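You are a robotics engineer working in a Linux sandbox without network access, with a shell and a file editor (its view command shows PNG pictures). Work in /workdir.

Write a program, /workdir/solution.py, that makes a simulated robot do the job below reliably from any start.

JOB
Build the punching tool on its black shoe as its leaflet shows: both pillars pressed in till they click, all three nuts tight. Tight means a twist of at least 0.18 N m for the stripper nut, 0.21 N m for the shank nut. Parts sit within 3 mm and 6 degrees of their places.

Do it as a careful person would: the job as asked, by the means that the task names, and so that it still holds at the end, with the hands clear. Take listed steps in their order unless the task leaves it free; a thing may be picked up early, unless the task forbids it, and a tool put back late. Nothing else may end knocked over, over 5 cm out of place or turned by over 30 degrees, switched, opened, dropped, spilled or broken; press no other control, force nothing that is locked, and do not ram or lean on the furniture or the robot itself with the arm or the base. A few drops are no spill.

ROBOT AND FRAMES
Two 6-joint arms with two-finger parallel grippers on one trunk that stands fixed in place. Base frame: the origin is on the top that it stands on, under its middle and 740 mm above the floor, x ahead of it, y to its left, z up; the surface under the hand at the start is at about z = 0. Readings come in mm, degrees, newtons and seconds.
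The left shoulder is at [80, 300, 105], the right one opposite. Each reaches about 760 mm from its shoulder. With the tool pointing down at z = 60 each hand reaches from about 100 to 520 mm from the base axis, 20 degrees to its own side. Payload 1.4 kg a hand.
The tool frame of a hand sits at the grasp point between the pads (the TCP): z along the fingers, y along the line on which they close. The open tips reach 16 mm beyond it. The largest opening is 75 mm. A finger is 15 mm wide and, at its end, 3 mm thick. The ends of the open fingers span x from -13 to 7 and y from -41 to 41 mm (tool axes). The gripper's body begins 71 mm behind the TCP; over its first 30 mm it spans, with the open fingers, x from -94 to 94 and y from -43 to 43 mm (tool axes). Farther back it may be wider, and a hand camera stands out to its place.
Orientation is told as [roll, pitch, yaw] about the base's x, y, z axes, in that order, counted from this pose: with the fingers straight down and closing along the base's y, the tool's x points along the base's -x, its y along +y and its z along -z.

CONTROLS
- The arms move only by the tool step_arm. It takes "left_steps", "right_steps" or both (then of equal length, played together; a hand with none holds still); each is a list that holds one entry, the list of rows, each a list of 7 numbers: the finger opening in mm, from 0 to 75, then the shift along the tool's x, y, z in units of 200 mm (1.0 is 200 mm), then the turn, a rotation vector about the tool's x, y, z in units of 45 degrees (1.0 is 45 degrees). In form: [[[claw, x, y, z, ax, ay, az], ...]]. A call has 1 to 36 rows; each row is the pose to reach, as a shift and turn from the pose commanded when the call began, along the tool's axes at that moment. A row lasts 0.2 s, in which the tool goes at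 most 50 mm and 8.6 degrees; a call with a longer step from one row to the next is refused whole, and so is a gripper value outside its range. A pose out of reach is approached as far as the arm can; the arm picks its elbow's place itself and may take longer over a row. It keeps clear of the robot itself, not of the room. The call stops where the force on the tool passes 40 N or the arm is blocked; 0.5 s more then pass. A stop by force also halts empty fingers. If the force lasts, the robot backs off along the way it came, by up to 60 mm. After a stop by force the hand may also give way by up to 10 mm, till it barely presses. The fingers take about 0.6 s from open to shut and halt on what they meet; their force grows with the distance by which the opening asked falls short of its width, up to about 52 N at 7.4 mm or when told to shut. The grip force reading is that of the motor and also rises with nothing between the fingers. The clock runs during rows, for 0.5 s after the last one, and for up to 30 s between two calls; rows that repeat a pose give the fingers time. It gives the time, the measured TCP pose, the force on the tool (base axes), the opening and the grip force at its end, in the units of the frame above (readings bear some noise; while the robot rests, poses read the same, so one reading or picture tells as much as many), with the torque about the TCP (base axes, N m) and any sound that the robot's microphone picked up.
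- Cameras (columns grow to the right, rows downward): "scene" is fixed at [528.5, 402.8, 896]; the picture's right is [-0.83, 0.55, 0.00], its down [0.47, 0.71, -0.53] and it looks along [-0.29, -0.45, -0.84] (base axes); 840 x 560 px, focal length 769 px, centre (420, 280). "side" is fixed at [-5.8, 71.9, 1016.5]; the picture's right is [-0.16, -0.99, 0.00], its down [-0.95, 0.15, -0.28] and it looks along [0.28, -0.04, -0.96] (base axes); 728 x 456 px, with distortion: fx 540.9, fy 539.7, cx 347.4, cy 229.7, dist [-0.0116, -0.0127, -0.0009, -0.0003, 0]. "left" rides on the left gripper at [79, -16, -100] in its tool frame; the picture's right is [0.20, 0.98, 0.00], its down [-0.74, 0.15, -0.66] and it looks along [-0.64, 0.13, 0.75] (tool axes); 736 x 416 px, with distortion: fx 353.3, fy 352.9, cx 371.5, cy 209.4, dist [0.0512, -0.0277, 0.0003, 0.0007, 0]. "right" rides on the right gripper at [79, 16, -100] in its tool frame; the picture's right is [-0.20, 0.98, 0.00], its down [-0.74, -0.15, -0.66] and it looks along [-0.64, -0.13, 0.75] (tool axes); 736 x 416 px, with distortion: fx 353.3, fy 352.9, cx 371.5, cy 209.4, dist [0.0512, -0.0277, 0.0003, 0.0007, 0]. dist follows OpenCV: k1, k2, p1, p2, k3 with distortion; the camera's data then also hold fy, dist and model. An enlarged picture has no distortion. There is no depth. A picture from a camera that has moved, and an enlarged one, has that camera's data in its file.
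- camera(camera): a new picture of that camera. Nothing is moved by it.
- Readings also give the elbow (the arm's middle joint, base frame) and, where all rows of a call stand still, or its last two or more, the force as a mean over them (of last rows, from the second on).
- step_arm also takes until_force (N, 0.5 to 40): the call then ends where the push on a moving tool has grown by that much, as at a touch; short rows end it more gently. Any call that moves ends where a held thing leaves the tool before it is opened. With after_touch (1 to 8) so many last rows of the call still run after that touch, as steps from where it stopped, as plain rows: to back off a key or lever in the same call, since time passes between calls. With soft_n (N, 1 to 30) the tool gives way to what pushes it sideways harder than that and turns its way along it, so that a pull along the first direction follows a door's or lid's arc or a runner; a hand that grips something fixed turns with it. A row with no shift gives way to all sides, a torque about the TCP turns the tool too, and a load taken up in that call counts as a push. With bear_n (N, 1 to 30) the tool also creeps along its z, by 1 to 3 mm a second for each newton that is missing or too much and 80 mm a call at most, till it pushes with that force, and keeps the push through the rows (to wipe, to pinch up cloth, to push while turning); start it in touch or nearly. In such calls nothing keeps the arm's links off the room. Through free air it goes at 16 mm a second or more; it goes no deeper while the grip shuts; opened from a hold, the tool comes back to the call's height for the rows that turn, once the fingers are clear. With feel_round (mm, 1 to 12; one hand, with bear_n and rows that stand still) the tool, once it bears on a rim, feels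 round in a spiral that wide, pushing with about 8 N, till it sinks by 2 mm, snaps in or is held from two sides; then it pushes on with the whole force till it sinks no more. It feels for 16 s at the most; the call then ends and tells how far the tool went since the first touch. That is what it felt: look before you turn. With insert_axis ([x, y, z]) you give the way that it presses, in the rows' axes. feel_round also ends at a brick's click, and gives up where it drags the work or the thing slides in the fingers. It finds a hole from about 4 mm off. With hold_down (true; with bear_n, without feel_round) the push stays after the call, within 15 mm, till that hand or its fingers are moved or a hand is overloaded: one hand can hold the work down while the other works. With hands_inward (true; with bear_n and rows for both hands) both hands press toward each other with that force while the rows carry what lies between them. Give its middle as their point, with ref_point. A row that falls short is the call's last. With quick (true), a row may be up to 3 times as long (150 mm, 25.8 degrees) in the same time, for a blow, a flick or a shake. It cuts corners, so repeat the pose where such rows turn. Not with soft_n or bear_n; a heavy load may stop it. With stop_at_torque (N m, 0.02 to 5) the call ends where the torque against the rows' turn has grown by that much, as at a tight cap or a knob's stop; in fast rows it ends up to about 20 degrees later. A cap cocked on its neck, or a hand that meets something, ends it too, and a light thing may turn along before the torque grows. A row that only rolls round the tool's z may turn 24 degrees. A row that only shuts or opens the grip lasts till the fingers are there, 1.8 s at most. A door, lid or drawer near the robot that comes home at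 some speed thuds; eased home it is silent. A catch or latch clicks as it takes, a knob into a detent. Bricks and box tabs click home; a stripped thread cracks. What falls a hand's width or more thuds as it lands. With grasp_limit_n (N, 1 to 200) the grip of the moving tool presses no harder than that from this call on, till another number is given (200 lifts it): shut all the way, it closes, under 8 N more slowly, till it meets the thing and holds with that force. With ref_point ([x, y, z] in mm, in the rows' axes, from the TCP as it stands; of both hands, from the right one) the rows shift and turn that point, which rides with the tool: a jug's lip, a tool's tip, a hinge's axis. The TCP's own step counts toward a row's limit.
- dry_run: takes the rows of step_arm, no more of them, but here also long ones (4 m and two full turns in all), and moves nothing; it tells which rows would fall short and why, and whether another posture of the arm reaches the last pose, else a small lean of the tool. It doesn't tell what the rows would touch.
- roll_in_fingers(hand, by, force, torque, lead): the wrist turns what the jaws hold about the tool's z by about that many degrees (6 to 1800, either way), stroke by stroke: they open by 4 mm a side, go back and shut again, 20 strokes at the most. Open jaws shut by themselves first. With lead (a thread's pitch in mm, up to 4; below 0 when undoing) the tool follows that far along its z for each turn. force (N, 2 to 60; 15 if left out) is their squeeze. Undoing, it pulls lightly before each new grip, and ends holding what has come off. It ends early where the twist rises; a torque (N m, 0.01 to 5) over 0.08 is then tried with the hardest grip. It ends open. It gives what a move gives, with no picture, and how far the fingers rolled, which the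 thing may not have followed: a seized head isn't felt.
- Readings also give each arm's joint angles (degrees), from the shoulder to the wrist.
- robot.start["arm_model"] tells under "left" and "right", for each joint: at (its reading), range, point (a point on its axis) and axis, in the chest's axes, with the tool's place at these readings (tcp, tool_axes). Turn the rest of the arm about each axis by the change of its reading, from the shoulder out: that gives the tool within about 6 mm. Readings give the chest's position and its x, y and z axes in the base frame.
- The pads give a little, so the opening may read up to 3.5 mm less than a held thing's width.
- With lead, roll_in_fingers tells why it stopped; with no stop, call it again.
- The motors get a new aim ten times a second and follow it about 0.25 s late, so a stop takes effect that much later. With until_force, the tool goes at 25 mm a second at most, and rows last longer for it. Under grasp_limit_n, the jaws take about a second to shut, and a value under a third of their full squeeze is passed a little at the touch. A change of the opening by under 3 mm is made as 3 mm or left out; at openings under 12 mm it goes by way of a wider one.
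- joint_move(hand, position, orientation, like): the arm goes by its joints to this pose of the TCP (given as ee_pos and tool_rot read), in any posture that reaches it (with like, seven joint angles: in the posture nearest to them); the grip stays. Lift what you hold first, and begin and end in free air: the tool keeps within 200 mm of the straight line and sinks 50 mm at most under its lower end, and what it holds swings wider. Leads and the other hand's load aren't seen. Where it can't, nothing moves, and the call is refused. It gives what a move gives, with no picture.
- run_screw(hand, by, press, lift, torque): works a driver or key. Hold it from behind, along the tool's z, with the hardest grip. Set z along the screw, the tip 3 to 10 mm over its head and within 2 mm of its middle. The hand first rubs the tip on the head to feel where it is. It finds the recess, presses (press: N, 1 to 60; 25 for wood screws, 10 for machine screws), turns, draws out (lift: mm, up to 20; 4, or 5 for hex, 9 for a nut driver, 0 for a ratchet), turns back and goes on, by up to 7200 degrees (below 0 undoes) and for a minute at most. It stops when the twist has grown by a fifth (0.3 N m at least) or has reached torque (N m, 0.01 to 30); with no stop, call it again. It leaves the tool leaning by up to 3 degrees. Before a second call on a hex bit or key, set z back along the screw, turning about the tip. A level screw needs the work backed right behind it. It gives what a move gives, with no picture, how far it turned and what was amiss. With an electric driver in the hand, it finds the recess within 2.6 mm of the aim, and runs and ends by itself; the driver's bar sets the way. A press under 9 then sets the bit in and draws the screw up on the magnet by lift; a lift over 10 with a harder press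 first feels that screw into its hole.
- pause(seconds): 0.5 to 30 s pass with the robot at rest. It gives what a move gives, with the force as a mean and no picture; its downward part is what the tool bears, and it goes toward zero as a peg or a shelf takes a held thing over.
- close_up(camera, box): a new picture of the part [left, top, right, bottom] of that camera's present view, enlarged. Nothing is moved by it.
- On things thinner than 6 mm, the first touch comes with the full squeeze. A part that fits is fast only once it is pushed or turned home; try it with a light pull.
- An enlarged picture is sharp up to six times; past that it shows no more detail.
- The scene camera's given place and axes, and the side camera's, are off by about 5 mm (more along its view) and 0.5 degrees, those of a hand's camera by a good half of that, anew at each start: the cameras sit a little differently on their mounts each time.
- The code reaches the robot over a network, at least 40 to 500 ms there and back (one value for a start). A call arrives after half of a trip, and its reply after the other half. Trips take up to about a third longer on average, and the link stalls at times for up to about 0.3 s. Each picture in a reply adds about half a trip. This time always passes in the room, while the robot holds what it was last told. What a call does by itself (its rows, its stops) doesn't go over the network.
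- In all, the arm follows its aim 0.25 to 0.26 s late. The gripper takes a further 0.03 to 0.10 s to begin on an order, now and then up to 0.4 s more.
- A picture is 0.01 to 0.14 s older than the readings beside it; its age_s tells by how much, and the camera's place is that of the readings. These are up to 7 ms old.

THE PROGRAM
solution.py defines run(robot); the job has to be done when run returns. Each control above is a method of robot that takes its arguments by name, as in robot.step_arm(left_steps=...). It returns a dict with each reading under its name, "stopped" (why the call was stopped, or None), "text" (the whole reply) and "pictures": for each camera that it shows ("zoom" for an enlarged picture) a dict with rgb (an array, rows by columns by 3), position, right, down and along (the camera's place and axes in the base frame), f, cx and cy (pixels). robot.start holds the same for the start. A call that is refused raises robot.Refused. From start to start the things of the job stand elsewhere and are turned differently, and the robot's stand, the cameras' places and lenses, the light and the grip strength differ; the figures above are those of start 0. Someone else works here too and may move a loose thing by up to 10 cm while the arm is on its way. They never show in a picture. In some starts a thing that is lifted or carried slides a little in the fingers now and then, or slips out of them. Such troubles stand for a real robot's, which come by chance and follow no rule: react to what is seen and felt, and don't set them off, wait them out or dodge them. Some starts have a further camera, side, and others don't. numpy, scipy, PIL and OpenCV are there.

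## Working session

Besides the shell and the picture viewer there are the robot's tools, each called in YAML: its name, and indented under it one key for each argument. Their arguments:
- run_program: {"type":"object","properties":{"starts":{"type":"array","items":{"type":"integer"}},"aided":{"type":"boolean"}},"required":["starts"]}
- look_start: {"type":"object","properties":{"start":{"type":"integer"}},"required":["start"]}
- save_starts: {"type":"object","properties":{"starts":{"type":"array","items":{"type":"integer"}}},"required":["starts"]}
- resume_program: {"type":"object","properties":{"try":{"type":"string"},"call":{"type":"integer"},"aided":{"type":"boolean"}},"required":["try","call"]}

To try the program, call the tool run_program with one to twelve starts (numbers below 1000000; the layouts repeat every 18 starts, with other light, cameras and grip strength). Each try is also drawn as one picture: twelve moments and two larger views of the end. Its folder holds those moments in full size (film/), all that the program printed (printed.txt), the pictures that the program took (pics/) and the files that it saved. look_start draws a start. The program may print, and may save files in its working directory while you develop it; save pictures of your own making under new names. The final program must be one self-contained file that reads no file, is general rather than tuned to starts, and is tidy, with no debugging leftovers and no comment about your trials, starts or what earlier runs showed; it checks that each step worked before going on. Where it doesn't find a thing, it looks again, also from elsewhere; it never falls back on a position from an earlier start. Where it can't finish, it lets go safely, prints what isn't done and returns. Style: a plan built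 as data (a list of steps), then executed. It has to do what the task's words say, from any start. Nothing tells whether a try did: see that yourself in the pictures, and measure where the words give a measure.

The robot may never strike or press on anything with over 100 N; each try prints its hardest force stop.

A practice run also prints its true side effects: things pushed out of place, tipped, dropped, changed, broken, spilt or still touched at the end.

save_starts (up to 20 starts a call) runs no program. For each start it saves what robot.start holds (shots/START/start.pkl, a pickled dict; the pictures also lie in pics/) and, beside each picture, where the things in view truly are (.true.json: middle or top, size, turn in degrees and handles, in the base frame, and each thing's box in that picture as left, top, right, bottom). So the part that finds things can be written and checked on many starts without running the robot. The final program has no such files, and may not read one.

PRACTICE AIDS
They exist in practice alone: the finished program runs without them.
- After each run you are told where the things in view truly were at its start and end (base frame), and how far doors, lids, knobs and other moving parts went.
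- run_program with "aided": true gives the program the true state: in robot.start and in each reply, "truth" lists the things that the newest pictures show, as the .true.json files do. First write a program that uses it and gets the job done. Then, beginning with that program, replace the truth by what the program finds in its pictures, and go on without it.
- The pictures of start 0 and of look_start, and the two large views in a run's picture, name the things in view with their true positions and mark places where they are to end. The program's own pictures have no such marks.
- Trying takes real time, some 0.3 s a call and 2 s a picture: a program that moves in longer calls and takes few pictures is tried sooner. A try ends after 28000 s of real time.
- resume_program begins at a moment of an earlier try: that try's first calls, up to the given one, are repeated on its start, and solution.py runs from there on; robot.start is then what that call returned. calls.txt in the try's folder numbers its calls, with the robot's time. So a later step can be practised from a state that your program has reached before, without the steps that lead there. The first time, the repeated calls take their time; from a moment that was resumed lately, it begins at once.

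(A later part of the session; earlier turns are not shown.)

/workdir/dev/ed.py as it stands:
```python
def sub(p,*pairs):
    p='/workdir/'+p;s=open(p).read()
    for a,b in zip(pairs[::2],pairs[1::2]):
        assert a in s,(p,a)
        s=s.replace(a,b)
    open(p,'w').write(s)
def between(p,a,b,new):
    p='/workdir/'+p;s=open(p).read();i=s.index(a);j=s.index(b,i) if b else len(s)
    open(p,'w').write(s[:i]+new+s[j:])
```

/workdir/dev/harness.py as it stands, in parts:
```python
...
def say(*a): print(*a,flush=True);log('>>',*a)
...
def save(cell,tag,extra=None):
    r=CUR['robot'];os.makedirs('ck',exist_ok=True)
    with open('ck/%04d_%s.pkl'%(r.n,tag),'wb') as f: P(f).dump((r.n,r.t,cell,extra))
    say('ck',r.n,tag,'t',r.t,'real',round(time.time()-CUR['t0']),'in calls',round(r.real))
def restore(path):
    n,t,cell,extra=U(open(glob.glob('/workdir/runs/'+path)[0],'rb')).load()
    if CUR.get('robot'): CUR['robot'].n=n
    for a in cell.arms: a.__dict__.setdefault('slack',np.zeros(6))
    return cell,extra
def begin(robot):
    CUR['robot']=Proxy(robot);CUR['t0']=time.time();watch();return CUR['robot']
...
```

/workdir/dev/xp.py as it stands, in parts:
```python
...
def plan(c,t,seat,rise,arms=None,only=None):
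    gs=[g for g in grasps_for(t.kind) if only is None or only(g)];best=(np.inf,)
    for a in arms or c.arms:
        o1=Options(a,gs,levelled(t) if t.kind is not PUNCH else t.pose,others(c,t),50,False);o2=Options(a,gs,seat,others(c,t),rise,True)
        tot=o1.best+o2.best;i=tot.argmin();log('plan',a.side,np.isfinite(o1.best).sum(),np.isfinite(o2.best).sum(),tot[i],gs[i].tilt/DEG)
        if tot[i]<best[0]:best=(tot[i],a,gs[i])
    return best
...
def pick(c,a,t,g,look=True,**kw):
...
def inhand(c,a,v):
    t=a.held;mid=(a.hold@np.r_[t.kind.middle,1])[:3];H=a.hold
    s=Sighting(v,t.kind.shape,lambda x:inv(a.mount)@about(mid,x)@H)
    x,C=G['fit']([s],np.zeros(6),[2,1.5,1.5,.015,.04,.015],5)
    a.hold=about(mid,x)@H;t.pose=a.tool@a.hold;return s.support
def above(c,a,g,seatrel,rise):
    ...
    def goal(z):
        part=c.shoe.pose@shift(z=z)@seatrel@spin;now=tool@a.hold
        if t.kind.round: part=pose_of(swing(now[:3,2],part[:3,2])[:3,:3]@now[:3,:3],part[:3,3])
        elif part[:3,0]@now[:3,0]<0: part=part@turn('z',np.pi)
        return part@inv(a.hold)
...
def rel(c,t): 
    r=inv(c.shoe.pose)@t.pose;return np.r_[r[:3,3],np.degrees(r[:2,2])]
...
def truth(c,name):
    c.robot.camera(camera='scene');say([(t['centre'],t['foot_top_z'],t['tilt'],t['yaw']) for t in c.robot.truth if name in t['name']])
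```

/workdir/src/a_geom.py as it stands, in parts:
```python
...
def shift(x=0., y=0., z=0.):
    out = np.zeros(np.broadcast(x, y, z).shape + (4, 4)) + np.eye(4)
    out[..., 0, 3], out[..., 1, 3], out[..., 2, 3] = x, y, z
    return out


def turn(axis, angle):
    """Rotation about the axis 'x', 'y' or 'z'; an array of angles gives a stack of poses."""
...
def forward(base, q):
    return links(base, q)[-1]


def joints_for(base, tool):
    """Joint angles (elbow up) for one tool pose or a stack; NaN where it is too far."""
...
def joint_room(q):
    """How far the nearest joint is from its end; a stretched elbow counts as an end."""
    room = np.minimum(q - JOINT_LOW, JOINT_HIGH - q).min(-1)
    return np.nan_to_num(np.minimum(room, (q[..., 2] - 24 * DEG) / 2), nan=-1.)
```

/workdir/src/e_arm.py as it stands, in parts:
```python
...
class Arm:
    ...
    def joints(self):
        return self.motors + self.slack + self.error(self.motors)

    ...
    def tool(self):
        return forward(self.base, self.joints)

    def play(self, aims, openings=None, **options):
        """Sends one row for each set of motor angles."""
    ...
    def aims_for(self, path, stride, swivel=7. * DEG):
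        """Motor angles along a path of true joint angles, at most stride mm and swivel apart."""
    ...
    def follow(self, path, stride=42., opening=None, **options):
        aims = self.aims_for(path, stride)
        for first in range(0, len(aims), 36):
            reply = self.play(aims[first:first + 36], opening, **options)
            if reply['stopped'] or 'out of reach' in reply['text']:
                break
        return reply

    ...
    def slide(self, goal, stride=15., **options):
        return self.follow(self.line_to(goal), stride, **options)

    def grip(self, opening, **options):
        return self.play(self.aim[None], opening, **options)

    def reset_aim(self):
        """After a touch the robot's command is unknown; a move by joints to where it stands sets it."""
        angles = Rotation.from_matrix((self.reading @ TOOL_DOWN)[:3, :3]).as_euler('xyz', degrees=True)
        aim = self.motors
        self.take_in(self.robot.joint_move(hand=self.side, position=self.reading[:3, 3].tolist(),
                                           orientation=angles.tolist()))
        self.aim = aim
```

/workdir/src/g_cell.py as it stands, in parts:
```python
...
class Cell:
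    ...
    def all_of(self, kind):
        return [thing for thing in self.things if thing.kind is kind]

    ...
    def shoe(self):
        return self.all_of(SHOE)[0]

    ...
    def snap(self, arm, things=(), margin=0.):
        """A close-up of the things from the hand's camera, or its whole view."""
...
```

View /workdir/pics/m.png

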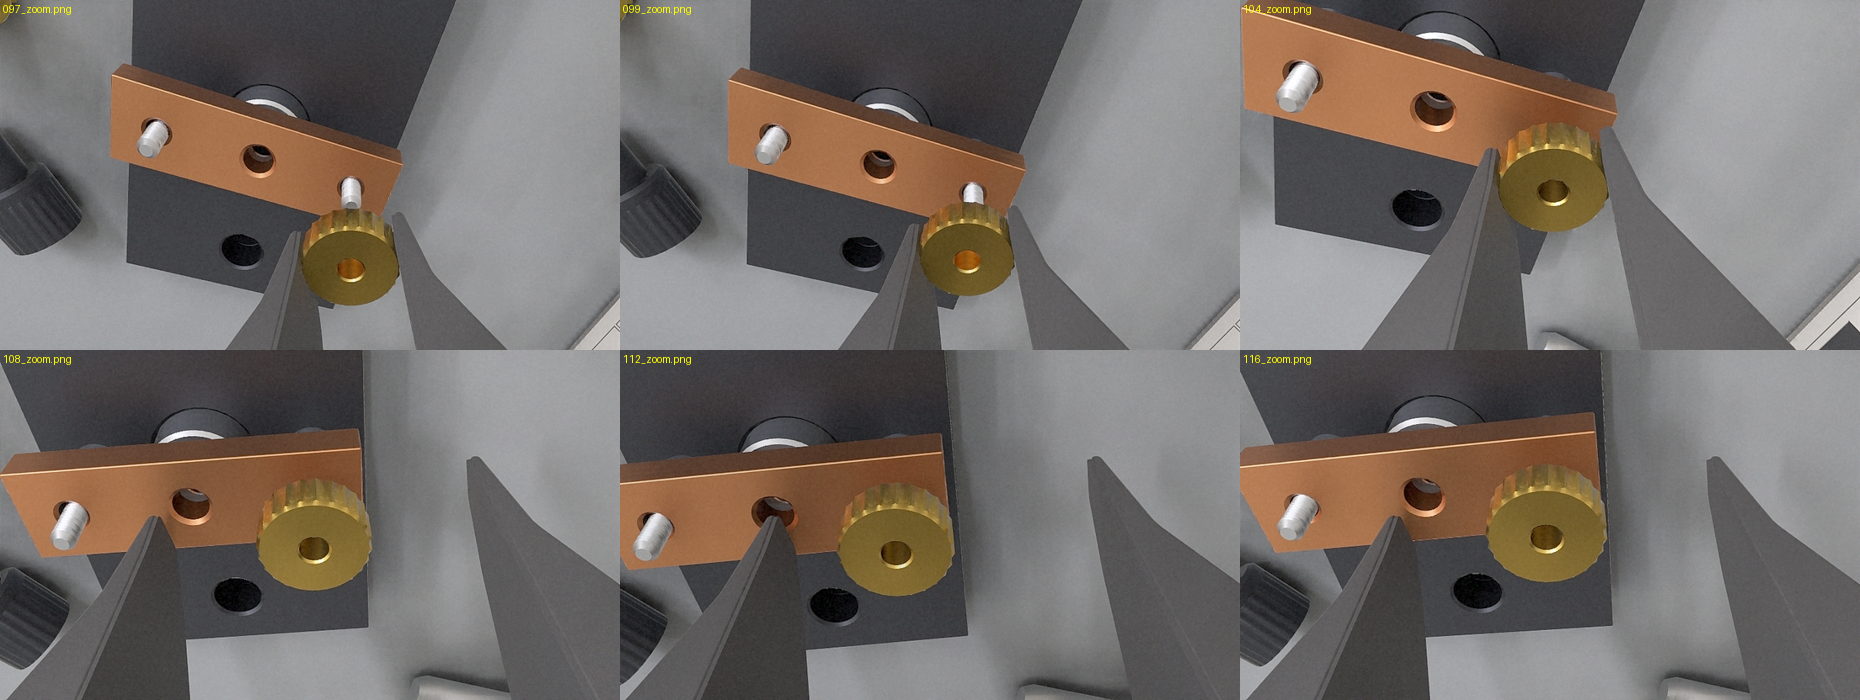

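```bash
cd /workdir; cat >> dev/xp.py <<'E'
def bear(a,n,rows=6,**kw):
    axis=(a.tool[:3,:3].T@-UP).round(4).tolist()
    return a.play(np.tile(a.aim,(rows,1)),bear_n=n,insert_axis=axis,**kw)
def txt(r): return [l for l in r['text'].split('\n') if not l.startswith(('left_','right_','chest')) and 'joints allow' not in l]
E
cat > solution.py <<'E'
import sys;sys.path.insert(0,'/workdir/dev')
from xp import *
def run(robot):
    robot=begin(robot);c,rec=restore('009_start0/ck/*nut.pkl')
    a=c.arms[1];t=a.held;a.held=None
    axis=c.shoe.pose@shift(0,30,0);z=(inv(axis)@a.tool)[2,3]
    yaws=np.arange(360,-360,-5)*DEG
    def pose(y,z): return axis@shift(z=z)@turn('z',y)@TOOL_DOWN
    q=joints_for(a.base,pose(yaws,z));i0=np.argmin(abs(q-a.joints).max(1))
    lo=hi=i0
    while joint_room(q[lo-1])>3*DEG:lo-=1
    while joint_room(q[hi+1])>3*DEG:hi+=1
    say(np.degrees(q[[lo,i0,hi]]),(hi-lo)*5)
    def arc(i,j,z0,z1):
        k=np.arange(i,j+np.sign(j-i),np.sign(j-i));return joints_for(a.base,pose(yaws[k],np.linspace(z0,z1,len(k))))
    for k in range(5):
        r=a.follow(arc(i0,hi,z,z-1),stop_at_torque=.3);say('turned',np.degrees(a.joints[5]),(inv(axis)@a.tool)[:3,3],a.force,r['right_ft_torque'],txt(r))
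        a.grip(38);truth(c,'stripper nut')
        n=[t for t in robot.truth if t['name']=='stripper nut' and t['centre'][2]>30][0];z=n['foot_top_z'][0]+18
        i=np.argmin(abs(q-a.joints).max(1))
        a.play(a.aims_for(arc(i,lo,z,z),100,22*DEG),quick=True);say('back',(inv(axis)@a.tool)[:3,3]);a.grip(0);i0=lo
E
```

```text
(no output)
```

resume_program:
  try: "009_start0"
  call: 83
  aided: true

```text
start 0: the program ran to its end; ended at 219 s after 27 calls; force stops 0; side effects: punch nut1 is still touched; picture: runs/010_start0/film.png
truly, at the start (base frame, mm): die shoe middle [330.0, -50.0, 28.0], turned -90.0 degrees; die spring middle [231.0, -39.0, 22.0], turned -11.0 degrees; die spring middle [476.0, -7.0, 22.0], turned -32.0 degrees; round die middle [217.0, 118.0, 11.0], turned -98.0 degrees; stripper bar middle [277.0, -242.0, 5.0], turned -111.0 degrees; punch plate middle [112.0, -110.0, 13.0], turned 135.0 degrees; round punch middle [400.0, 145.0, 37.0], turned -90.0 degrees; guide pillar middle [443.0, 104.0, 11.0], turned -83.0 degrees; stripper nut middle [479.0, -284.0, 7.0], turned -78.0 degrees; guide pillar middle [442.0, -199.0, 11.0], turned 160.0 degrees; stripper nut middle [394.0, -292.0, 7.0], turned 89.0 degrees; shank nut middle [241.0, -105.0, 15.0], turned -55.0 degrees; round stone middle [384.0, 322.0, 10.0], turned -90.0 degrees; hexagon stone middle [386.0, 378.0, 9.0], turned -76.0 degrees; hexagon stone middle [278.0, 320.0, 9.0], turned -50.0 degrees; necklace leaflet middle [609.0, 540.0, 133.0], turned -90.0 degrees
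truly, at the end (base frame, mm): die shoe middle [330.0, -50.0, 28.0], turned -90.0 degrees; die spring middle [231.0, -39.0, 22.0], turned -11.0 degrees; die spring middle [476.0, -7.0, 22.0], turned -32.0 degrees; round die middle [330.0, -50.0, 21.0], turned -104.0 degrees; stripper bar middle [330.0, -51.0, 39.0], turned -90.0 degrees; punch plate middle [112.0, -110.0, 13.0], turned 135.0 degrees; round punch middle [400.0, 145.0, 37.0], turned -90.0 degrees; guide pillar middle [443.0, 104.0, 11.0], turned -83.0 degrees; stripper nut middle [360.0, -50.0, 55.0], turned 70.0 degrees; guide pillar middle [442.0, -199.0, 11.0], turned 160.0 degrees; stripper nut middle [394.0, -292.0, 7.0], turned 89.0 degrees; shank nut middle [241.0, -105.0, 15.0], turned -55.0 degrees; hexagon stone middle [278.0, 320.0, 9.0], turned -50.0 degrees; square stone middle [280.0, 380.0, 9.0], turned -70.0 degrees; small round stone middle [332.0, 350.0, 9.0], turned -90.0 degrees; punching tool leaflet middle [606.0, -51.0, 133.0], turned -90.0 degrees
[[  45.32   22.79   90.8    66.28   -0.05 -114.74]
 [  33.01   26.29   85.77   67.83   -0.08   92.95]
 [  33.54   22.98   90.54   66.36   -0.08  113.48]] 240
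turned 113.96526247890762 [-0.76  0.8  67.16] [4.1 1.3 5.3] [-0.22, 0.4, 0.09] ['time_s: 146.2']
[([360.0, -50.0, 57.0], [50.0, 64.0], 0, -65.0), ([394.0, -292.0, 7.0], [0.0, 14.0], 0, 89.0)]
back [-3.09 -3.39 61.31]
turned 113.3190649893062 [ 3.96  1.45 61.06] [ 0.6 -3.9  3.8] [0.07, -0.31, 0.09] ['time_s: 165.1']
[([360.0, -50.0, 56.0], [49.0, 63.0], 0, 56.0), ([394.0, -292.0, 7.0], [0.0, 14.0], 0, 89.0)]
back [-29.67  -7.44  62.  ]
turned 114.26905938821254 [-8.33 16.05 61.92] [5.8 3.6 0.5] [-0.05, 0.01, 0.07] ['time_s: 179.9']
[([360.0, -50.0, 56.0], [49.0, 63.0], 0, 51.0), ([394.0, -292.0, 7.0], [0.0, 14.0], 0, 89.0)]
back [-29.48  -5.94  62.32]
turned 114.19638010680517 [-6.04 15.99 62.23] [7.3 2.3 0.4] [0.02, 0.08, 0.08] ['time_s: 195.1']
[([360.0, -50.0, 56.0], [49.0, 63.0], 0, 8.0), ([394.0, -292.0, 7.0], [0.0, 14.0], 0, 89.0)]
back [-2.9  -4.36 61.06]
turned 113.7707393266984 [ 5.05  1.38 61.29] [5.  0.5 3.7] [-0.14, 0.3, 0.11] ['time_s: 212.1']
[([360.0, -50.0, 55.0], [48.0, 62.0], 0, 76.0), ([394.0, -292.0, 7.0], [0.0, 14.0], 0, 89.0)]
back [-29.75  -6.84  61.6 ]
```

```bash
cd /workdir; grep -v -e close_up -e '>>' -e camera runs/010_start0/log.txt | cut -c1-360 | head -14
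```

```text
 [  33.01   26.29   85.77   67.83   -0.08   92.95]
 [  33.54   22.98   90.54   66.36   -0.08  113.48]] 240
84 step_arm right t 146.2 rows 4 {'stop_at_torque': 0.3} [360.6, -50.6, 66.6] [-0.7, 1.3, -82.8] F [4.1, 1.3, 5.3] T [-0.22, 0.4, 0.09] w 24.8 52.4  
85 step_arm right t 147.3 rows 1  [358.7, -50.5, 61.6] [-1.5, 0.9, -82.5] F [0.3, -1.1, 0.7] T [-0.01, 0.0, 0.02] w 38.0 0.0  
87 step_arm right t 150.8 rows 12 {'quick': True} [355.2, -52.3, 59.2] [0.2, -2.1, 157.4] F [1.7, 2.8, 2.4] T [-0.05, 0.0, -0.05] w 38.0 0.3  
88 step_arm right t 152.0 rows 1  [355.1, -54.0, 58.8] [0.5, -2.4, 157.3] F [-0.4, -0.4, 1.3] T [-0.04, -0.09, -0.03] w 24.8 52.0  
89 step_arm right t 165.1 rows 36 {'stop_at_torque': 0.3} [361.2, -55.3, 60.5] [-1.4, -0.1, -82.4] F [0.6, -3.9, 3.8] T [0.07, -0.31, 0.09] w 24.8 52.5  
90 step_arm right t 166.2 rows 1  [360.3, -53.7, 61.3] [-1.5, 0.3, -82.5] F [2.5, -0.3, 0.3] T [-0.08, -0.02, 0.04] w 38.0 0.1  
92 step_arm right t 169.8 rows 12 {'quick': True} [350.4, -24.5, 59.8] [-5.1, -5.0, 159.6] F [0.2, 8.1, 2.2] T [0.05, 0.07, -0.06] w 37.6 0.0  
93 step_arm right t 170.9 rows 1  [352.7, -38.0, 59.6] [-2.5, -4.0, 158.9] F [-0.2, 3.8, 0.6] T [0.04, 0.04, 0.01] w 0.0 40.5  
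94 step_arm right t 178.9 rows 36 {'stop_at_torque': 0.3} [375.5, -42.6, 61.2] [2.4, 2.5, -76.3] F [4.2, 2.1, 1.0] T [-0.08, 0.0, 0.06] w 0.0 39.3  
95 step_arm right t 179.9 rows 1 {'stop_at_torque': 0.3} [376.0, -43.0, 61.2] [2.4, 2.6, -83.2] F [5.8, 3.6, 0.5] T [-0.05, 0.01, 0.07] w 0.0 39.8  
96 step_arm right t 181.0 rows 1  [395.2, -40.6, 64.0] [6.7, 2.0, -83.9] F [5.8, 1.8, -1.6] T [-0.04, -0.1, 0.01] w 37.6 0.2  
98 step_arm right t 184.8 rows 13 {'quick': True} [351.9, -24.7, 60.1] [-5.0, -4.7, 159.6] F [-0.4, 7.7, 2.1] T [0.01, -0.01, -0.12] w 37.6 0.1  
```

```bash
cd /workdir; cat > solution.py <<'E'
import sys;sys.path.insert(0,'/workdir/dev')
from xp import *
def run(robot):
    robot=begin(robot);c,rec=restore('009_start0/ck/*nut.pkl')
    a=c.arms[1];t=a.held;a.held=None
    a.grip(40);a.reset_aim()
    axis=c.shoe.pose@shift(0,30,0);z=67.5
    yaws=np.arange(360,-360,-5)*DEG
    def pose(y,z): return axis@shift(z=z)@turn('z',y)@TOOL_DOWN
    q=joints_for(a.base,pose(yaws,z));i0=np.argmin(abs(q-a.joints).max(1))
    lo=hi=i0
    while joint_room(q[lo-1])>3*DEG:lo-=1
    while joint_room(q[hi+1])>3*DEG:hi+=1
    def arc(i,j,z0,z1):
        k=np.arange(i,j+np.sign(j-i),np.sign(j-i));return joints_for(a.base,pose(yaws[k],np.linspace(z0,z1,len(k))))
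    for k in range(9):
        i=np.argmin(abs(q-a.joints).max(1));t0=robot.t
        a.play(np.vstack([a.aims_for(arc(i,i-1,z,z+18)[-1:],20),a.aims_for(arc(i,lo,z+18,z+18),100,22*DEG)[1:]]),40,quick=True)
        a.slide(pose(yaws[lo],z),10);b=(inv(axis)@a.tool)[:3,3];t1=robot.t
        a.grip(0,grasp_limit_n=18);t2=robot.t
        r=a.play(a.aims_for(arc(lo,hi,z,z-(3 if k==0 else 1)),40,8.4*DEG),stop_at_torque=.22)
        say(k,b,'turned',np.degrees(a.joints[5]).round(),(inv(axis)@a.tool)[:3,3],a.force,r['right_ft_torque'],r['right_grip_force'],np.diff([t0,t1,t2,robot.t]),txt(r)[1:])
        a.grip(40);truth(c,'stripper nut')
        if r['stopped']: a.reset_aim();save(c,'stop')
        n=[t for t in robot.truth if t['name']=='stripper nut' and t['centre'][2]>30][0];z=n['foot_top_z'][0]+18
E
```

```text
(no output)
```

resume_program:
  try: "009_start0"
  call: 83
  aided: true

```text
start 0: the program crashed; ended at 147 s after 3 calls; force stops 0; side effects: none; picture: runs/011_start0/film.png
truly, at the start (base frame, mm): die shoe middle [330.0, -50.0, 28.0], turned -90.0 degrees; die spring middle [231.0, -39.0, 22.0], turned -11.0 degrees; die spring middle [476.0, -7.0, 22.0], turned -32.0 degrees; round die middle [217.0, 118.0, 11.0], turned -98.0 degrees; stripper bar middle [277.0, -242.0, 5.0], turned -111.0 degrees; punch plate middle [112.0, -110.0, 13.0], turned 135.0 degrees; round punch middle [400.0, 145.0, 37.0], turned -90.0 degrees; guide pillar middle [443.0, 104.0, 11.0], turned -83.0 degrees; stripper nut middle [479.0, -284.0, 7.0], turned -78.0 degrees; guide pillar middle [442.0, -199.0, 11.0], turned 160.0 degrees; stripper nut middle [394.0, -292.0, 7.0], turned 89.0 degrees; shank nut middle [241.0, -105.0, 15.0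], turned -55.0 degrees; round stone middle [384.0, 322.0, 10.0], turned -90.0 degrees; hexagon stone middle [386.0, 378.0, 9.0], turned -76.0 degrees; hexagon stone middle [278.0, 320.0, 9.0], turned -50.0 degrees; necklace leaflet middle [609.0, 540.0, 133.0], turned -90.0 degrees
truly, at the end (base frame, mm): die shoe middle [330.0, -50.0, 28.0], turned -90.0 degrees; die spring middle [231.0, -39.0, 22.0], turned -11.0 degrees; die spring middle [476.0, -7.0, 22.0], turned -32.0 degrees; round die middle [330.0, -50.0, 21.0], turned -104.0 degrees; stripper bar middle [330.0, -50.0, 39.0], turned -91.0 degrees; punch plate middle [112.0, -110.0, 13.0], turned 135.0 degrees; round punch middle [400.0, 145.0, 37.0], turned -90.0 degrees; guide pillar middle [443.0, 104.0, 11.0], turned -83.0 degrees; stripper nut middle [360.0, -50.0, 57.0], turned -44.0 degrees; guide pillar middle [442.0, -199.0, 11.0], turned 160.0 degrees; stripper nut middle [394.0, -292.0, 7.0], turned 89.0 degrees; shank nut middle [241.0, -105.0, 15.0], turned -55.0 degrees; hexagon stone middle [278.0, 320.0, 9.0], turned -50.0 degrees; square stone middle [280.0, 380.0, 9.0], turned -70.0 degrees; small round stone middle [332.0, 350.0, 9.0], turned -90.0 degrees; punching tool leaflet middle [606.0, -51.0, 133.0], turned -90.0 degrees
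Traceback (most recent call last):
  File "solution.py", line 18, in run
    a.play(np.vstack([a.aims_for(arc(i,i-1,z,z+18)[-1:],20),a.aims_for(arc(i,lo,z+18,z+18),100,22*DEG)[1:]]),40,quick=True)
    ~~~~~~^^^^^^^^^^^^^^^^^^^^^^^^^^^^^^^^^^^^^^^^^^^^^^^^^^^^^^^^^^^^^^^^^^^^^^^^^^^^^^^^^^^^^^^^^^^^^^^^^^^^^^^^^^^^^^^^^
  File "/workdir/src/e_arm.py", line 81, in play
    reply = self.robot.step_arm(**{self.side + '_steps': [rows]}, **options)
  File "/workdir/dev/harness.py", line 20, in call
    t=time.time();r=f(**kw);s.n+=1;s.real+=time.time()-t
                    ~^^^^^^
Refused: row 3 steps farther than a row can; nothing moved
```

```bash
cd /workdir; python - <<'E'
import sys;sys.path.insert(0,'dev')
from ed import *
sub('solution.py',"np.vstack([a.aims_for(arc(i,i-1,z,z+18)[-1:],20),a.aims_for(arc(i,lo,z+18,z+18),100,22*DEG)[1:]])","a.aims_for(arc(i,lo,z+18,z+18),10,22*DEG)")
E
```

```text
(no output)
```

resume_program:
  try: "009_start0"
  call: 83
  aided: true

```text
start 0: the program ran to its end; ended at 279 s after 57 calls; force stops 0; side effects: punch stripper is still touched; picture: runs/012_start0/film.png
truly, at the start (base frame, mm): die shoe middle [330.0, -50.0, 28.0], turned -90.0 degrees; die spring middle [231.0, -39.0, 22.0], turned -11.0 degrees; die spring middle [476.0, -7.0, 22.0], turned -32.0 degrees; round die middle [217.0, 118.0, 11.0], turned -98.0 degrees; stripper bar middle [277.0, -242.0, 5.0], turned -111.0 degrees; punch plate middle [112.0, -110.0, 13.0], turned 135.0 degrees; round punch middle [400.0, 145.0, 37.0], turned -90.0 degrees; guide pillar middle [443.0, 104.0, 11.0], turned -83.0 degrees; stripper nut middle [479.0, -284.0, 7.0], turned -78.0 degrees; guide pillar middle [442.0, -199.0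, 11.0], turned 160.0 degrees; stripper nut middle [394.0, -292.0, 7.0], turned 89.0 degrees; shank nut middle [241.0, -105.0, 15.0], turned -55.0 degrees; round stone middle [384.0, 322.0, 10.0], turned -90.0 degrees; hexagon stone middle [386.0, 378.0, 9.0], turned -76.0 degrees; hexagon stone middle [278.0, 320.0, 9.0], turned -50.0 degrees; necklace leaflet middle [609.0, 540.0, 133.0], turned -90.0 degrees
truly, at the end (base frame, mm): die shoe middle [330.0, -50.0, 28.0], turned -90.0 degrees; die spring middle [231.0, -39.0, 22.0], turned -11.0 degrees; die spring middle [476.0, -7.0, 22.0], turned -32.0 degrees; round die middle [330.0, -50.0, 21.0], turned -104.0 degrees; stripper bar middle [330.0, -49.0, 39.0], turned -90.0 degrees; punch plate middle [112.0, -110.0, 13.0], turned 135.0 degrees; round punch middle [400.0, 145.0, 37.0], turned -90.0 degrees; guide pillar middle [443.0, 104.0, 11.0], turned -83.0 degrees; stripper nut middle [360.0, -50.0, 52.0], turned -170.0 degrees; guide pillar middle [442.0, -199.0, 11.0], turned 160.0 degrees; stripper nut middle [394.0, -292.0, 7.0], turned 89.0 degrees; shank nut middle [241.0, -105.0, 15.0], turned -55.0 degrees; hexagon stone middle [278.0, 320.0, 9.0], turned -50.0 degrees; square stone middle [280.0, 380.0, 9.0], turned -70.0 degrees; punching tool leaflet middle [606.0, -51.0, 133.0], turned -90.0 degrees; small round stone middle [332.0, 350.0, 9.0], turned -90.0 degrees
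0 [-0.67 -0.44 68.06] turned 113.0 [ 0.95  1.24 65.43] [-0.1 -2.9  3.7] [-0.04, -0.02, 0.08] 15.1 [4.5 1.9 6.9] []
[([360.0, -50.0, 56.0], [49.0, 63.0], 0, 74.0), ([394.0, -292.0, 7.0], [0.0, 14.0], 0, 89.0)]
1 [-0.61 -0.27 68.04] turned 113.0 [ 1.45  1.26 64.91] [2.2 1.3 1.8] [-0.06, -0.11, 0.06] 15.9 [5.1 1.9 6.7] []
[([360.0, -50.0, 56.0], [49.0, 63.0], 0, -167.0), ([394.0, -292.0, 7.0], [0.0, 14.0], 0, 89.0)]
2 [-0.01 -0.47 67.35] turned 113.0 [ 0.14  0.84 64.34] [2.7 0.8 1.1] [0.02, 0.01, 0.07] 15.0 [5.  1.9 6.8] []
[([360.0, -50.0, 55.0], [48.0, 62.0], 0, -48.0), ([394.0, -292.0, 7.0], [0.0, 14.0], 0, 89.0)]
3 [ 0.11  0.03 65.55] turned 113.0 [ 1.04  1.14 63.55] [3.2 0.6 1.1] [0.0, -0.01, 0.08] 15.2 [5.1 2.2 6.8] []
[([360.0, -50.0, 54.0], [47.0, 61.0], 0, 71.0), ([394.0, -292.0, 7.0], [0.0, 14.0], 0, 89.0)]
4 [-0.1   0.24 65.46] turned 114.0 [ 0.64  0.83 63.14] [4.9 3.2 1.5] [-0.02, 0.02, 0.05] 15.6 [5.1 2.1 6.8] []
[([360.0, -50.0, 54.0], [47.0, 61.0], 0, -169.0), ([394.0, -292.0, 7.0], [0.0, 14.0], 0, 89.0)]
5 [ 0.28 -0.08 65.87] turned 113.0 [ 1.45  1.24 63.14] [4.  0.9 1. ] [-0.08, 0.07, 0.06] 15.3 [5.1 2.2 7.1] []
[([360.0, -50.0, 53.0], [46.0, 60.0], 0, -49.0), ([394.0, -292.0, 7.0], [0.0, 14.0], 0, 89.0)]
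6 [ 0.33 -0.56 64.96] turned 113.0 [ 0.96  1.23 62.44] [3.5 1.8 1.4] [-0.1, -0.03, 0.08] 14.9 [5.  1.9 6.8] []
[([360.0, -50.0, 52.0], [45.0, 59.0], 0, 71.0), ([394.0, -292.0, 7.0], [0.0, 14.0], 0, 89.0)]
7 [-0.09 -0.72 63.86] turned -99.0 [ 0.28  0.86 64.24] [ 0.  -0.6  1. ] [0.0, -0.06, -0.01] 15.2 [5.1 1.7 1.6] ['stopped in row 3 (right hand): the held thing left the tool; the commanded pose is now the measured one']
[([360.0, -50.0, 52.0], [45.0, 59.0], 0, 66.0), ([394.0, -292.0, 7.0], [0.0, 14.0], 0, 89.0)]
ck 134 stop t 262.4 real 198 in calls 198
8 [-0.62  0.02 63.46] turned 113.0 [ 1.36  1.14 61.24] [-1.7 -4.   1.4] [0.14, -0.08, 0.11] 14.7 [ 2.4  2.1 10.1] []
[([360.0, -50.0, 52.0], [45.0, 59.0], 0, -170.0), ([394.0, -292.0, 7.0], [0.0, 14.0], 0, 89.0)]
```

```bash
cd /workdir; cat > solution.py <<'E'
import sys;sys.path.insert(0,'/workdir/dev')
from xp import *
def run(robot):
    robot=begin(robot);c,rec=restore('012_start0/ck/*stop.pkl')
    a=c.arms[1]
    axis=c.shoe.pose@shift(0,30,0);z=65.5
    yaws=np.arange(360,-360,-5)*DEG
    def pose(y,z): return axis@shift(z=z)@turn('z',y)@TOOL_DOWN
    q=joints_for(a.base,pose(yaws,z));i0=np.argmin(abs(q-a.joints).max(1))
    lo=hi=i0
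    while joint_room(q[lo-1])>3*DEG:lo-=1
    while joint_room(q[hi+1])>3*DEG:hi+=1
    def arc(i,j,z0,z1):
        k=np.arange(i,j+np.sign(j-i),np.sign(j-i));return joints_for(a.base,pose(yaws[k],np.linspace(z0,z1,len(k))))
    def nut():
        robot.camera(camera='scene');n=[t for t in robot.truth if t['name']=='stripper nut' and t['centre'][2]>30][0];return n['foot_top_z'][0],n['yaw'],[t['yaw'] for t in robot.truth if t['name']=='die shoe']
    stops=0
    for k in range(4):
        i=np.argmin(abs(q-a.joints).max(1));t0=robot.t
        if i>lo+2:a.play(a.aims_for(arc(i,lo,z,z),20,22*DEG),42,quick=True)
        b=(inv(axis)@a.tool)[:3,3];t1=robot.t
        a.grip(0,grasp_limit_n=25);t2=robot.t
        r=a.play(a.aims_for(arc(lo,hi,z,z),40,(16 if k==0 else 8.4)*DEG),stop_at_torque=.15,quick=k==0)
        say(k,b,'turned',np.degrees(a.joints[5]).round(),(inv(axis)@a.tool)[:3,3],a.force,r['right_ft_torque'],r['right_grip_force'],np.diff([t0,t1,t2,robot.t]),txt(r)[1:],nut())
        if r['stopped'] and 'left the tool' not in r['stopped']:
            save(c,'tight')
            for j in range(10):
                r=a.play((a.aim+np.r_[0,0,0,0,0,0]*DEG)[None]*0+joints_for(a.given_base,forward(a.given_base,a.aim)@turn('z',3*DEG))[None])
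                say(np.degrees(a.motors[5]).round(1),np.degrees(a.aim[5]).round(1),r['right_ft_torque'],a.force,txt(r)[1:],nut())
            break
        a.grip(42)
    a.grip(42);say(nut())
E
```

```text
(no output)
```

resume_program:
  try: "012_start0"
  call: 134
  aided: true

```text
start 0: the program ran to its end; ended at 310 s after 36 calls; force stops 0; side effects: none; picture: runs/013_start0/film.png
truly, at the start (base frame, mm): die shoe middle [330.0, -50.0, 28.0], turned -90.0 degrees; die spring middle [231.0, -39.0, 22.0], turned -11.0 degrees; die spring middle [476.0, -7.0, 22.0], turned -32.0 degrees; round die middle [217.0, 118.0, 11.0], turned -98.0 degrees; stripper bar middle [277.0, -242.0, 5.0], turned -111.0 degrees; punch plate middle [112.0, -110.0, 13.0], turned 135.0 degrees; round punch middle [400.0, 145.0, 37.0], turned -90.0 degrees; guide pillar middle [443.0, 104.0, 11.0], turned -83.0 degrees; stripper nut middle [479.0, -284.0, 7.0], turned -78.0 degrees; guide pillar middle [442.0, -199.0, 11.0], turned 160.0 degrees; stripper nut middle [394.0, -292.0, 7.0], turned 89.0 degrees; shank nut middle [241.0, -105.0, 15.0], turned -55.0 degrees; round stone middle [384.0, 322.0, 10.0], turned -90.0 degrees; hexagon stone middle [386.0, 378.0, 9.0], turned -76.0 degrees; hexagon stone middle [278.0, 320.0, 9.0], turned -50.0 degrees; necklace leaflet middle [609.0, 540.0, 133.0], turned -90.0 degrees
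truly, at the end (base frame, mm): die shoe middle [330.0, -50.0, 28.0], turned -90.0 degrees; die spring middle [231.0, -39.0, 22.0], turned -11.0 degrees; die spring middle [476.0, -7.0, 22.0], turned -32.0 degrees; round die middle [330.0, -50.0, 21.0], turned -104.0 degrees; stripper bar middle [330.0, -50.0, 39.0], turned -91.0 degrees; punch plate middle [112.0, -110.0, 13.0], turned 135.0 degrees; round punch middle [400.0, 145.0, 37.0], turned -90.0 degrees; guide pillar middle [443.0, 104.0, 11.0], turned -83.0 degrees; stripper nut middle [360.0, -50.0, 51.0], turned -63.0 degrees; guide pillar middle [442.0, -199.0, 11.0], turned 160.0 degrees; stripper nut middle [394.0, -292.0, 7.0], turned 89.0 degrees; shank nut middle [241.0, -105.0, 15.0], turned -55.0 degrees; hexagon stone middle [278.0, 320.0, 9.0], turned -50.0 degrees; square stone middle [280.0, 380.0, 9.0], turned -70.0 degrees; small round stone middle [332.0, 350.0, 9.0], turned -90.0 degrees; punching tool leaflet middle [606.0, -51.0, 133.0], turned -90.0 degrees
0 [-0.1  -0.15 63.61] turned 114.0 [ 0.84  1.04 63.04] [5.9 3.1 1.3] [-0.18, 0.23, 0.1] 23.5 [1.4 1.7 4.9] [] (45.0, -172.0, [-90.0])
1 [-0.11  0.63 63.73] turned 113.0 [ 0.75  0.44 63.33] [-0.9 -2.1 -0.5] [0.04, -0.16, 0.17] 24.5 [ 3.1  2.2 10.3] [] (44.0, -50.0, [-90.0])
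2 [-0.5  -0.08 64.24] turned -109.0 [-0.13  0.43 64.6 ] [2.4 2.2 1.7] [-0.13, 0.02, -0.19] 24.0 [3.2 1.8 1.1] ['stopped in row 3 (right hand): the torque grew by the amount asked; the commanded pose is now the measured one'] (44.0, -55.0, [-90.0])
ck 148 tight t 295.2 real 83 in calls 83
-105.9 -103.6 [-0.14, 0.07, 0.18] [ 0.9  1.6 -0.4] [] (44.0, -56.0, [-90.0])
-103.4 -100.6 [-0.22, 0.13, 0.17] [-0.9 -0.2 -0.1] [] (44.0, -58.0, [-90.0])
-100.5 -97.5 [-0.21, 0.14, 0.24] [-0.5 -0.8 -0.8] [] (44.0, -60.0, [-90.0])
-97.7 -94.5 [-0.15, 0.13, 0.13] [-2.2 -2.3  0.3] [] (44.0, -61.0, [-90.0])
-94.6 -91.5 [0.03, -0.06, 0.31] [-3.  -4.1  0.3] [] (44.0, -63.0, [-90.0])
-91.4 -88.5 [-0.06, 0.08, 0.26] [-0.8 -3.   0.2] [] (44.0, -63.0, [-90.0])
-88.4 -85.5 [-0.03, 0.04, 0.22] [-0.8 -1.9 -0.1] [] (44.0, -63.0, [-90.0])
-85.2 -82.5 [0.06, -0.11, 0.18] [-4.8 -5.5  0.4] [] (44.0, -63.0, [-90.0])
-82.2 -79.6 [-0.05, 0.15, 0.17] [-0.2 -0.1 -1.5] [] (44.0, -63.0, [-90.0])
-79.0 -76.6 [-0.18, 0.17, 0.09] [-0.2 -1.  -0.2] [] (44.0, -63.0, [-90.0])
(44.0, -63.0, [-90.0])
```

```bash
cd /workdir; cat > solution.py <<'E'
import sys;sys.path.insert(0,'/workdir/dev')
from xp import *
def run(robot):
    robot=begin(robot);c,rec=restore('013_start0/ck/*tight.pkl')
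    a=c.arms[1]
    def nut():
        robot.camera(camera='scene');n=[t for t in robot.truth if t['name']=='stripper nut' and t['centre'][2]>30][0];return n['foot_top_z'][0],n['yaw'],[t['yaw'] for t in robot.truth if t['name']=='die shoe']
    a.grip(40);a.reset_aim();a.grip(0,grasp_limit_n=200)
    for j in range(22):
        g=forward(a.given_base,a.aim)
        r=a.play(joints_for(a.given_base,g@turn('z',np.array([2,4,4,4])*DEG)))
        say(np.degrees(a.aim[5]-a.motors[5]).round(1),r['right_ft_torque'],a.force,r['right_grip_force'],txt(r)[1:],nut())
    a.grip(42);say(nut())
E
```

```text
(no output)
```

resume_program:
  try: "013_start0"
  call: 148
  aided: true

```text
start 0: the program ran to its end; ended at 342 s after 49 calls; force stops 0; side effects: none; picture: runs/014_start0/film.png
truly, at the start (base frame, mm): die shoe middle [330.0, -50.0, 28.0], turned -90.0 degrees; die spring middle [231.0, -39.0, 22.0], turned -11.0 degrees; die spring middle [476.0, -7.0, 22.0], turned -32.0 degrees; round die middle [217.0, 118.0, 11.0], turned -98.0 degrees; stripper bar middle [277.0, -242.0, 5.0], turned -111.0 degrees; punch plate middle [112.0, -110.0, 13.0], turned 135.0 degrees; round punch middle [400.0, 145.0, 37.0], turned -90.0 degrees; guide pillar middle [443.0, 104.0, 11.0], turned -83.0 degrees; stripper nut middle [479.0, -284.0, 7.0], turned -78.0 degrees; guide pillar middle [442.0, -199.0, 11.0], turned 160.0 degrees; stripper nut middle [394.0, -292.0, 7.0], turned 89.0 degrees; shank nut middle [241.0, -105.0, 15.0], turned -55.0 degrees; round stone middle [384.0, 322.0, 10.0], turned -90.0 degrees; hexagon stone middle [386.0, 378.0, 9.0], turned -76.0 degrees; hexagon stone middle [278.0, 320.0, 9.0], turned -50.0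 degrees; necklace leaflet middle [609.0, 540.0, 133.0], turned -90.0 degrees
truly, at the end (base frame, mm): die shoe middle [330.0, -50.0, 28.0], turned -90.0 degrees; die spring middle [231.0, -39.0, 22.0], turned -11.0 degrees; die spring middle [476.0, -7.0, 22.0], turned -32.0 degrees; round die middle [330.0, -50.0, 21.0], turned -105.0 degrees; stripper bar middle [330.0, -50.0, 39.0], turned -92.0 degrees; punch plate middle [112.0, -110.0, 13.0], turned 135.0 degrees; round punch middle [400.0, 145.0, 37.0], turned -90.0 degrees; guide pillar middle [443.0, 104.0, 11.0], turned -83.0 degrees; stripper nut middle [360.0, -50.0, 51.0], turned -78.0 degrees; guide pillar middle [442.0, -199.0, 11.0], turned 160.0 degrees; stripper nut middle [394.0, -292.0, 7.0], turned 89.0 degrees; shank nut middle [241.0, -105.0, 15.0], turned -55.0 degrees; hexagon stone middle [278.0, 320.0, 9.0], turned -50.0 degrees; square stone middle [280.0, 380.0, 9.0], turned -70.0 degrees; punching tool leaflet middle [606.0, -51.0, 133.0], turned -90.0 degrees; small round stone middle [332.0, 350.0, 9.0], turned -90.0 degrees
1.8 [-0.1, -0.01, 0.18] [-0.4 -1.5  1. ] 51.2 [] (44.0, -57.0, [-90.0])
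2.0 [0.11, -0.03, 0.22] [-2.2 -2.   0.1] 52.2 [] (44.0, -61.0, [-90.0])
2.5 [0.0, 0.03, 0.32] [-1.3 -0.8 -0.3] 52.4 [] (44.0, -64.0, [-90.0])
2.6 [0.02, 0.01, 0.34] [-0.2 -2.5 -0.6] 51.1 [] (44.0, -67.0, [-90.0])
3.3 [-0.07, 0.25, 0.43] [ 1.1 -1.3  0.1] 52.6 [] (44.0, -70.0, [-90.0])
3.9 [0.06, -0.09, 0.54] [-0.9 -3.2  0.2] 51.7 [] (44.0, -72.0, [-90.0])
4.1 [-0.01, 0.29, 0.51] [ 1.2 -1.6  0.3] 52.3 [] (44.0, -75.0, [-90.0])
3.9 [-0.05, 0.35, 0.5] [ 0.4 -2.   0.7] 51.7 [] (44.0, -76.0, [-90.0])
2.9 [-0.12, 0.21, 0.39] [2.9 2.4 1.9] 52.5 [] (44.0, -76.0, [-90.0])
2.8 [-0.14, 0.26, 0.3] [-1.1 -0.7 -0.5] 51.9 [] (44.0, -76.0, [-90.0])
2.2 [-0.23, 0.27, 0.24] [ 0.  -0.4  0.6] 52.1 [] (44.0, -76.0, [-90.0])
1.9 [-0.27, 0.39, 0.12] [0.5 0.8 0.5] 52.2 [] (44.0, -76.0, [-90.0])
1.9 [-0.19, 0.37, 0.15] [-0.2 -0.5  0. ] 52.2 [] (44.0, -76.0, [-90.0])
3.3 [-0.07, 0.13, 0.46] [-0.5 -1.1 -0.1] 51.4 [] (44.0, -76.0, [-90.0])
4.2 [-0.12, 0.35, 0.52] [0.8 1.7 3.2] 52.4 [] (44.0, -77.0, [-90.0])
4.1 [-0.12, 0.28, 0.51] [-0.9 -0.5  1. ] 52.0 [] (44.0, -77.0, [-90.0])
3.5 [-0.13, 0.33, 0.44] [0.7 0.8 1.3] 52.0 [] (44.0, -77.0, [-90.0])
1.8 [0.04, 0.19, 0.14] [1.  2.9 3.1] 51.9 [] (44.0, -77.0, [-90.0])
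1.8 [-0.01, 0.22, 0.17] [-0.9  0.1  0.2] 52.4 [] (44.0, -77.0, [-90.0])
2.4 [-0.1, 0.01, 0.34] [-0.4  0.2  1.1] 52.2 [] (44.0, -77.0, [-90.0])
3.1 [-0.03, 0.11, 0.35] [-0.1  0.7  0. ] 51.8 [] (44.0, -77.0, [-90.0])
0.0 [-0.03, 0.0, -0.03] [-0.6  1.7  1.8] 35.7 ['stopped in row 4 (right hand): the held thing left the tool; the commanded pose is now the measured one'] (44.0, -78.0, [-90.0])
(44.0, -78.0, [-90.0])
```

```bash
cd /workdir; cat > solution.py <<'E'
import sys;sys.path.insert(0,'/workdir/dev')
from xp import *
def run(robot):
    robot=begin(robot);c,rec=restore('013_start0/ck/*tight.pkl')
    a=c.arms[1];a.grip(40);a.reset_aim();a.slide(shift(z=30)@a.tool)
    t=c.all_of(NUT)[0];t.seat=shift(0,30,44);t.pose=c.shoe.pose@t.seat
    opts=[(plan(c,t,c.shoe.pose@shift(x,0,6),30),t,x) for t in c.all_of(PILLAR) for x in(-55,55)]
    say([(round(o[0][0],1),o[1].middle,o[2]) for o in opts])
    (cost,a,g),t,x=min(opts,key=lambda o:o[0][0]);seat=shift(x,0,6)
    pick(c,a,t,g,grasp_limit_n=200);goal=above(c,a,g,seat,30)
    a.slide(goal(17),5);say('pre',rel(c,t));save(c,'pre',g)
    for n in(5,10,15,20,25,30):
        r=bear(a,n,8);say(n,'down',rel(c,t),a.force,txt(r));truth(c,'pillar')
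        if n==5:save(c,'in',g)
        if 'click' in r['text']:break
    v=c.snap(a,[c.shoe,t],6);inhand(c,a,v)
    a.grip(30);a.held=None;a.reset_aim();a.slide(a.tool@shift(z=-35));truth(c,'pillar');t.seat=seat;t.pose=c.shoe.pose@seat;save(c,'pillar')
E
```

```text
(no output)
```

resume_program:
  try: "013_start0"
  call: 148
  aided: true

```text
start 0: the program ran to its end; ended at 340 s after 30 calls; force stops 0; side effects: none; picture: runs/015_start0/film.png
truly, at the start (base frame, mm): die shoe middle [330.0, -50.0, 28.0], turned -90.0 degrees; die spring middle [231.0, -39.0, 22.0], turned -11.0 degrees; die spring middle [476.0, -7.0, 22.0], turned -32.0 degrees; round die middle [217.0, 118.0, 11.0], turned -98.0 degrees; stripper bar middle [277.0, -242.0, 5.0], turned -111.0 degrees; punch plate middle [112.0, -110.0, 13.0], turned 135.0 degrees; round punch middle [400.0, 145.0, 37.0], turned -90.0 degrees; guide pillar middle [443.0, 104.0, 11.0], turned -83.0 degrees; stripper nut middle [479.0, -284.0, 7.0], turned -78.0 degrees; guide pillar middle [442.0, -199.0, 11.0], turned 160.0 degrees; stripper nut middle [394.0, -292.0, 7.0], turned 89.0 degrees; shank nut middle [241.0, -105.0, 15.0], turned -55.0 degrees; round stone middle [384.0, 322.0, 10.0], turned -90.0 degrees; hexagon stone middle [386.0, 378.0, 9.0], turned -76.0 degrees; hexagon stone middle [278.0, 320.0, 9.0], turned -50.0 degrees; necklace leaflet middle [609.0, 540.0, 133.0], turned -90.0 degrees
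truly, at the end (base frame, mm): die shoe middle [330.0, -50.0, 28.0], turned -90.0 degrees; die spring middle [231.0, -39.0, 22.0], turned -11.0 degrees; die spring middle [476.0, -7.0, 22.0], turned -32.0 degrees; round die middle [330.0, -50.0, 21.0], turned -104.0 degrees; stripper bar middle [330.0, -50.0, 39.0], turned -91.0 degrees; punch plate middle [112.0, -110.0, 13.0], turned 135.0 degrees; round punch middle [400.0, 145.0, 37.0], turned -90.0 degrees; guide pillar middle [443.0, 104.0, 11.0], turned -83.0 degrees; stripper nut middle [360.0, -50.0, 51.0], turned -55.0 degrees; guide pillar middle [330.0, -105.0, 55.0], turned -79.0 degrees; stripper nut middle [391.0, -295.0, 7.0], turned 84.0 degrees; shank nut middle [241.0, -105.0, 15.0], turned -55.0 degrees; hexagon stone middle [278.0, 320.0, 9.0], turned -50.0 degrees; square stone middle [280.0, 380.0, 9.0], turned -70.0 degrees; small round stone middle [332.0, 350.0, 9.0], turned -90.0 degrees; round stone middle [384.0, 322.0, 10.0], turned -90.0 degrees
[(np.float64(6.6), array([443.  , 104.  ,  10.92]), -55), (np.float64(6.4), array([443.  , 104.  ,  10.92]), 55), (np.float64(3.7), array([ 442.  , -199.  ,   10.92]), -55), (np.float64(3.1), array([ 442.  , -199.  ,   10.92]), 55)]
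gripped pillar right 15.2 tilt 68 hold [-70.91  -0.13  40.04]
pre [57.87 -0.45 19.79 -1.08 -0.39]
ck 161 pre t 319.3 real 16 in calls 13
5 down [54.8   0.47  5.92  0.34 -0.2 ] [-2.5  1.2  1.5] ['time_s: 321.7']
[([443.0, 104.0, 11.0], [-5.0, 27.0], 94, -83.0), ([330.0, -105.0, 56.0], [6.0, 105.0], 0, -76.0)]
ck 163 in t 321.7 real 20 in calls 18
10 down [50.01 -0.22  4.93  2.8   1.18] [ 0.  -2.7  6.3] ['time_s: 324.4']
[([443.0, 104.0, 11.0], [-5.0, 27.0], 94, -83.0), ([331.0, -105.0, 56.0], [6.0, 106.0], 2, -77.0)]
15 down [45.47 -0.93  3.46  5.67  2.99] [-3.1 -3.9 11.3] ['time_s: 327.1']
[([443.0, 104.0, 11.0], [-5.0, 27.0], 94, -83.0), ([332.0, -104.0, 56.0], [5.0, 106.0], 3, -79.0)]
20 down [42.22 -1.35  3.02  7.88  3.83] [-5.8 -5.1 16.3] ['time_s: 329.8']
[([443.0, 104.0, 11.0], [-5.0, 27.0], 94, -83.0), ([333.0, -104.0, 55.0], [5.0, 106.0], 4, -79.0)]
25 down [41.31 -2.59  1.45  9.9   2.1 ] [-12.2  -5.7  22.5] ['time_s: 332.5', 'heard: snap']
[([443.0, 104.0, 11.0], [-5.0, 27.0], 94, -83.0), ([330.0, -105.0, 55.0], [5.0, 104.0], 0, -79.0)]
30 down [42.05 -2.29 -1.97 10.02  2.18] [-16.9  -6.4  25.6] ['time_s: 335.2', 'the right forearm leant on something, up to 14 N']
[([443.0, 104.0, 11.0], [-5.0, 27.0], 94, -83.0), ([330.0, -105.0, 55.0], [5.0, 104.0], 0, -79.0)]
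[([443.0, 104.0, 11.0], [-5.0, 27.0], 94, -83.0), ([330.0, -105.0, 55.0], [5.0, 104.0], 0, -79.0)]
ck 178 pillar t 339.4 real 53 in calls 51
```

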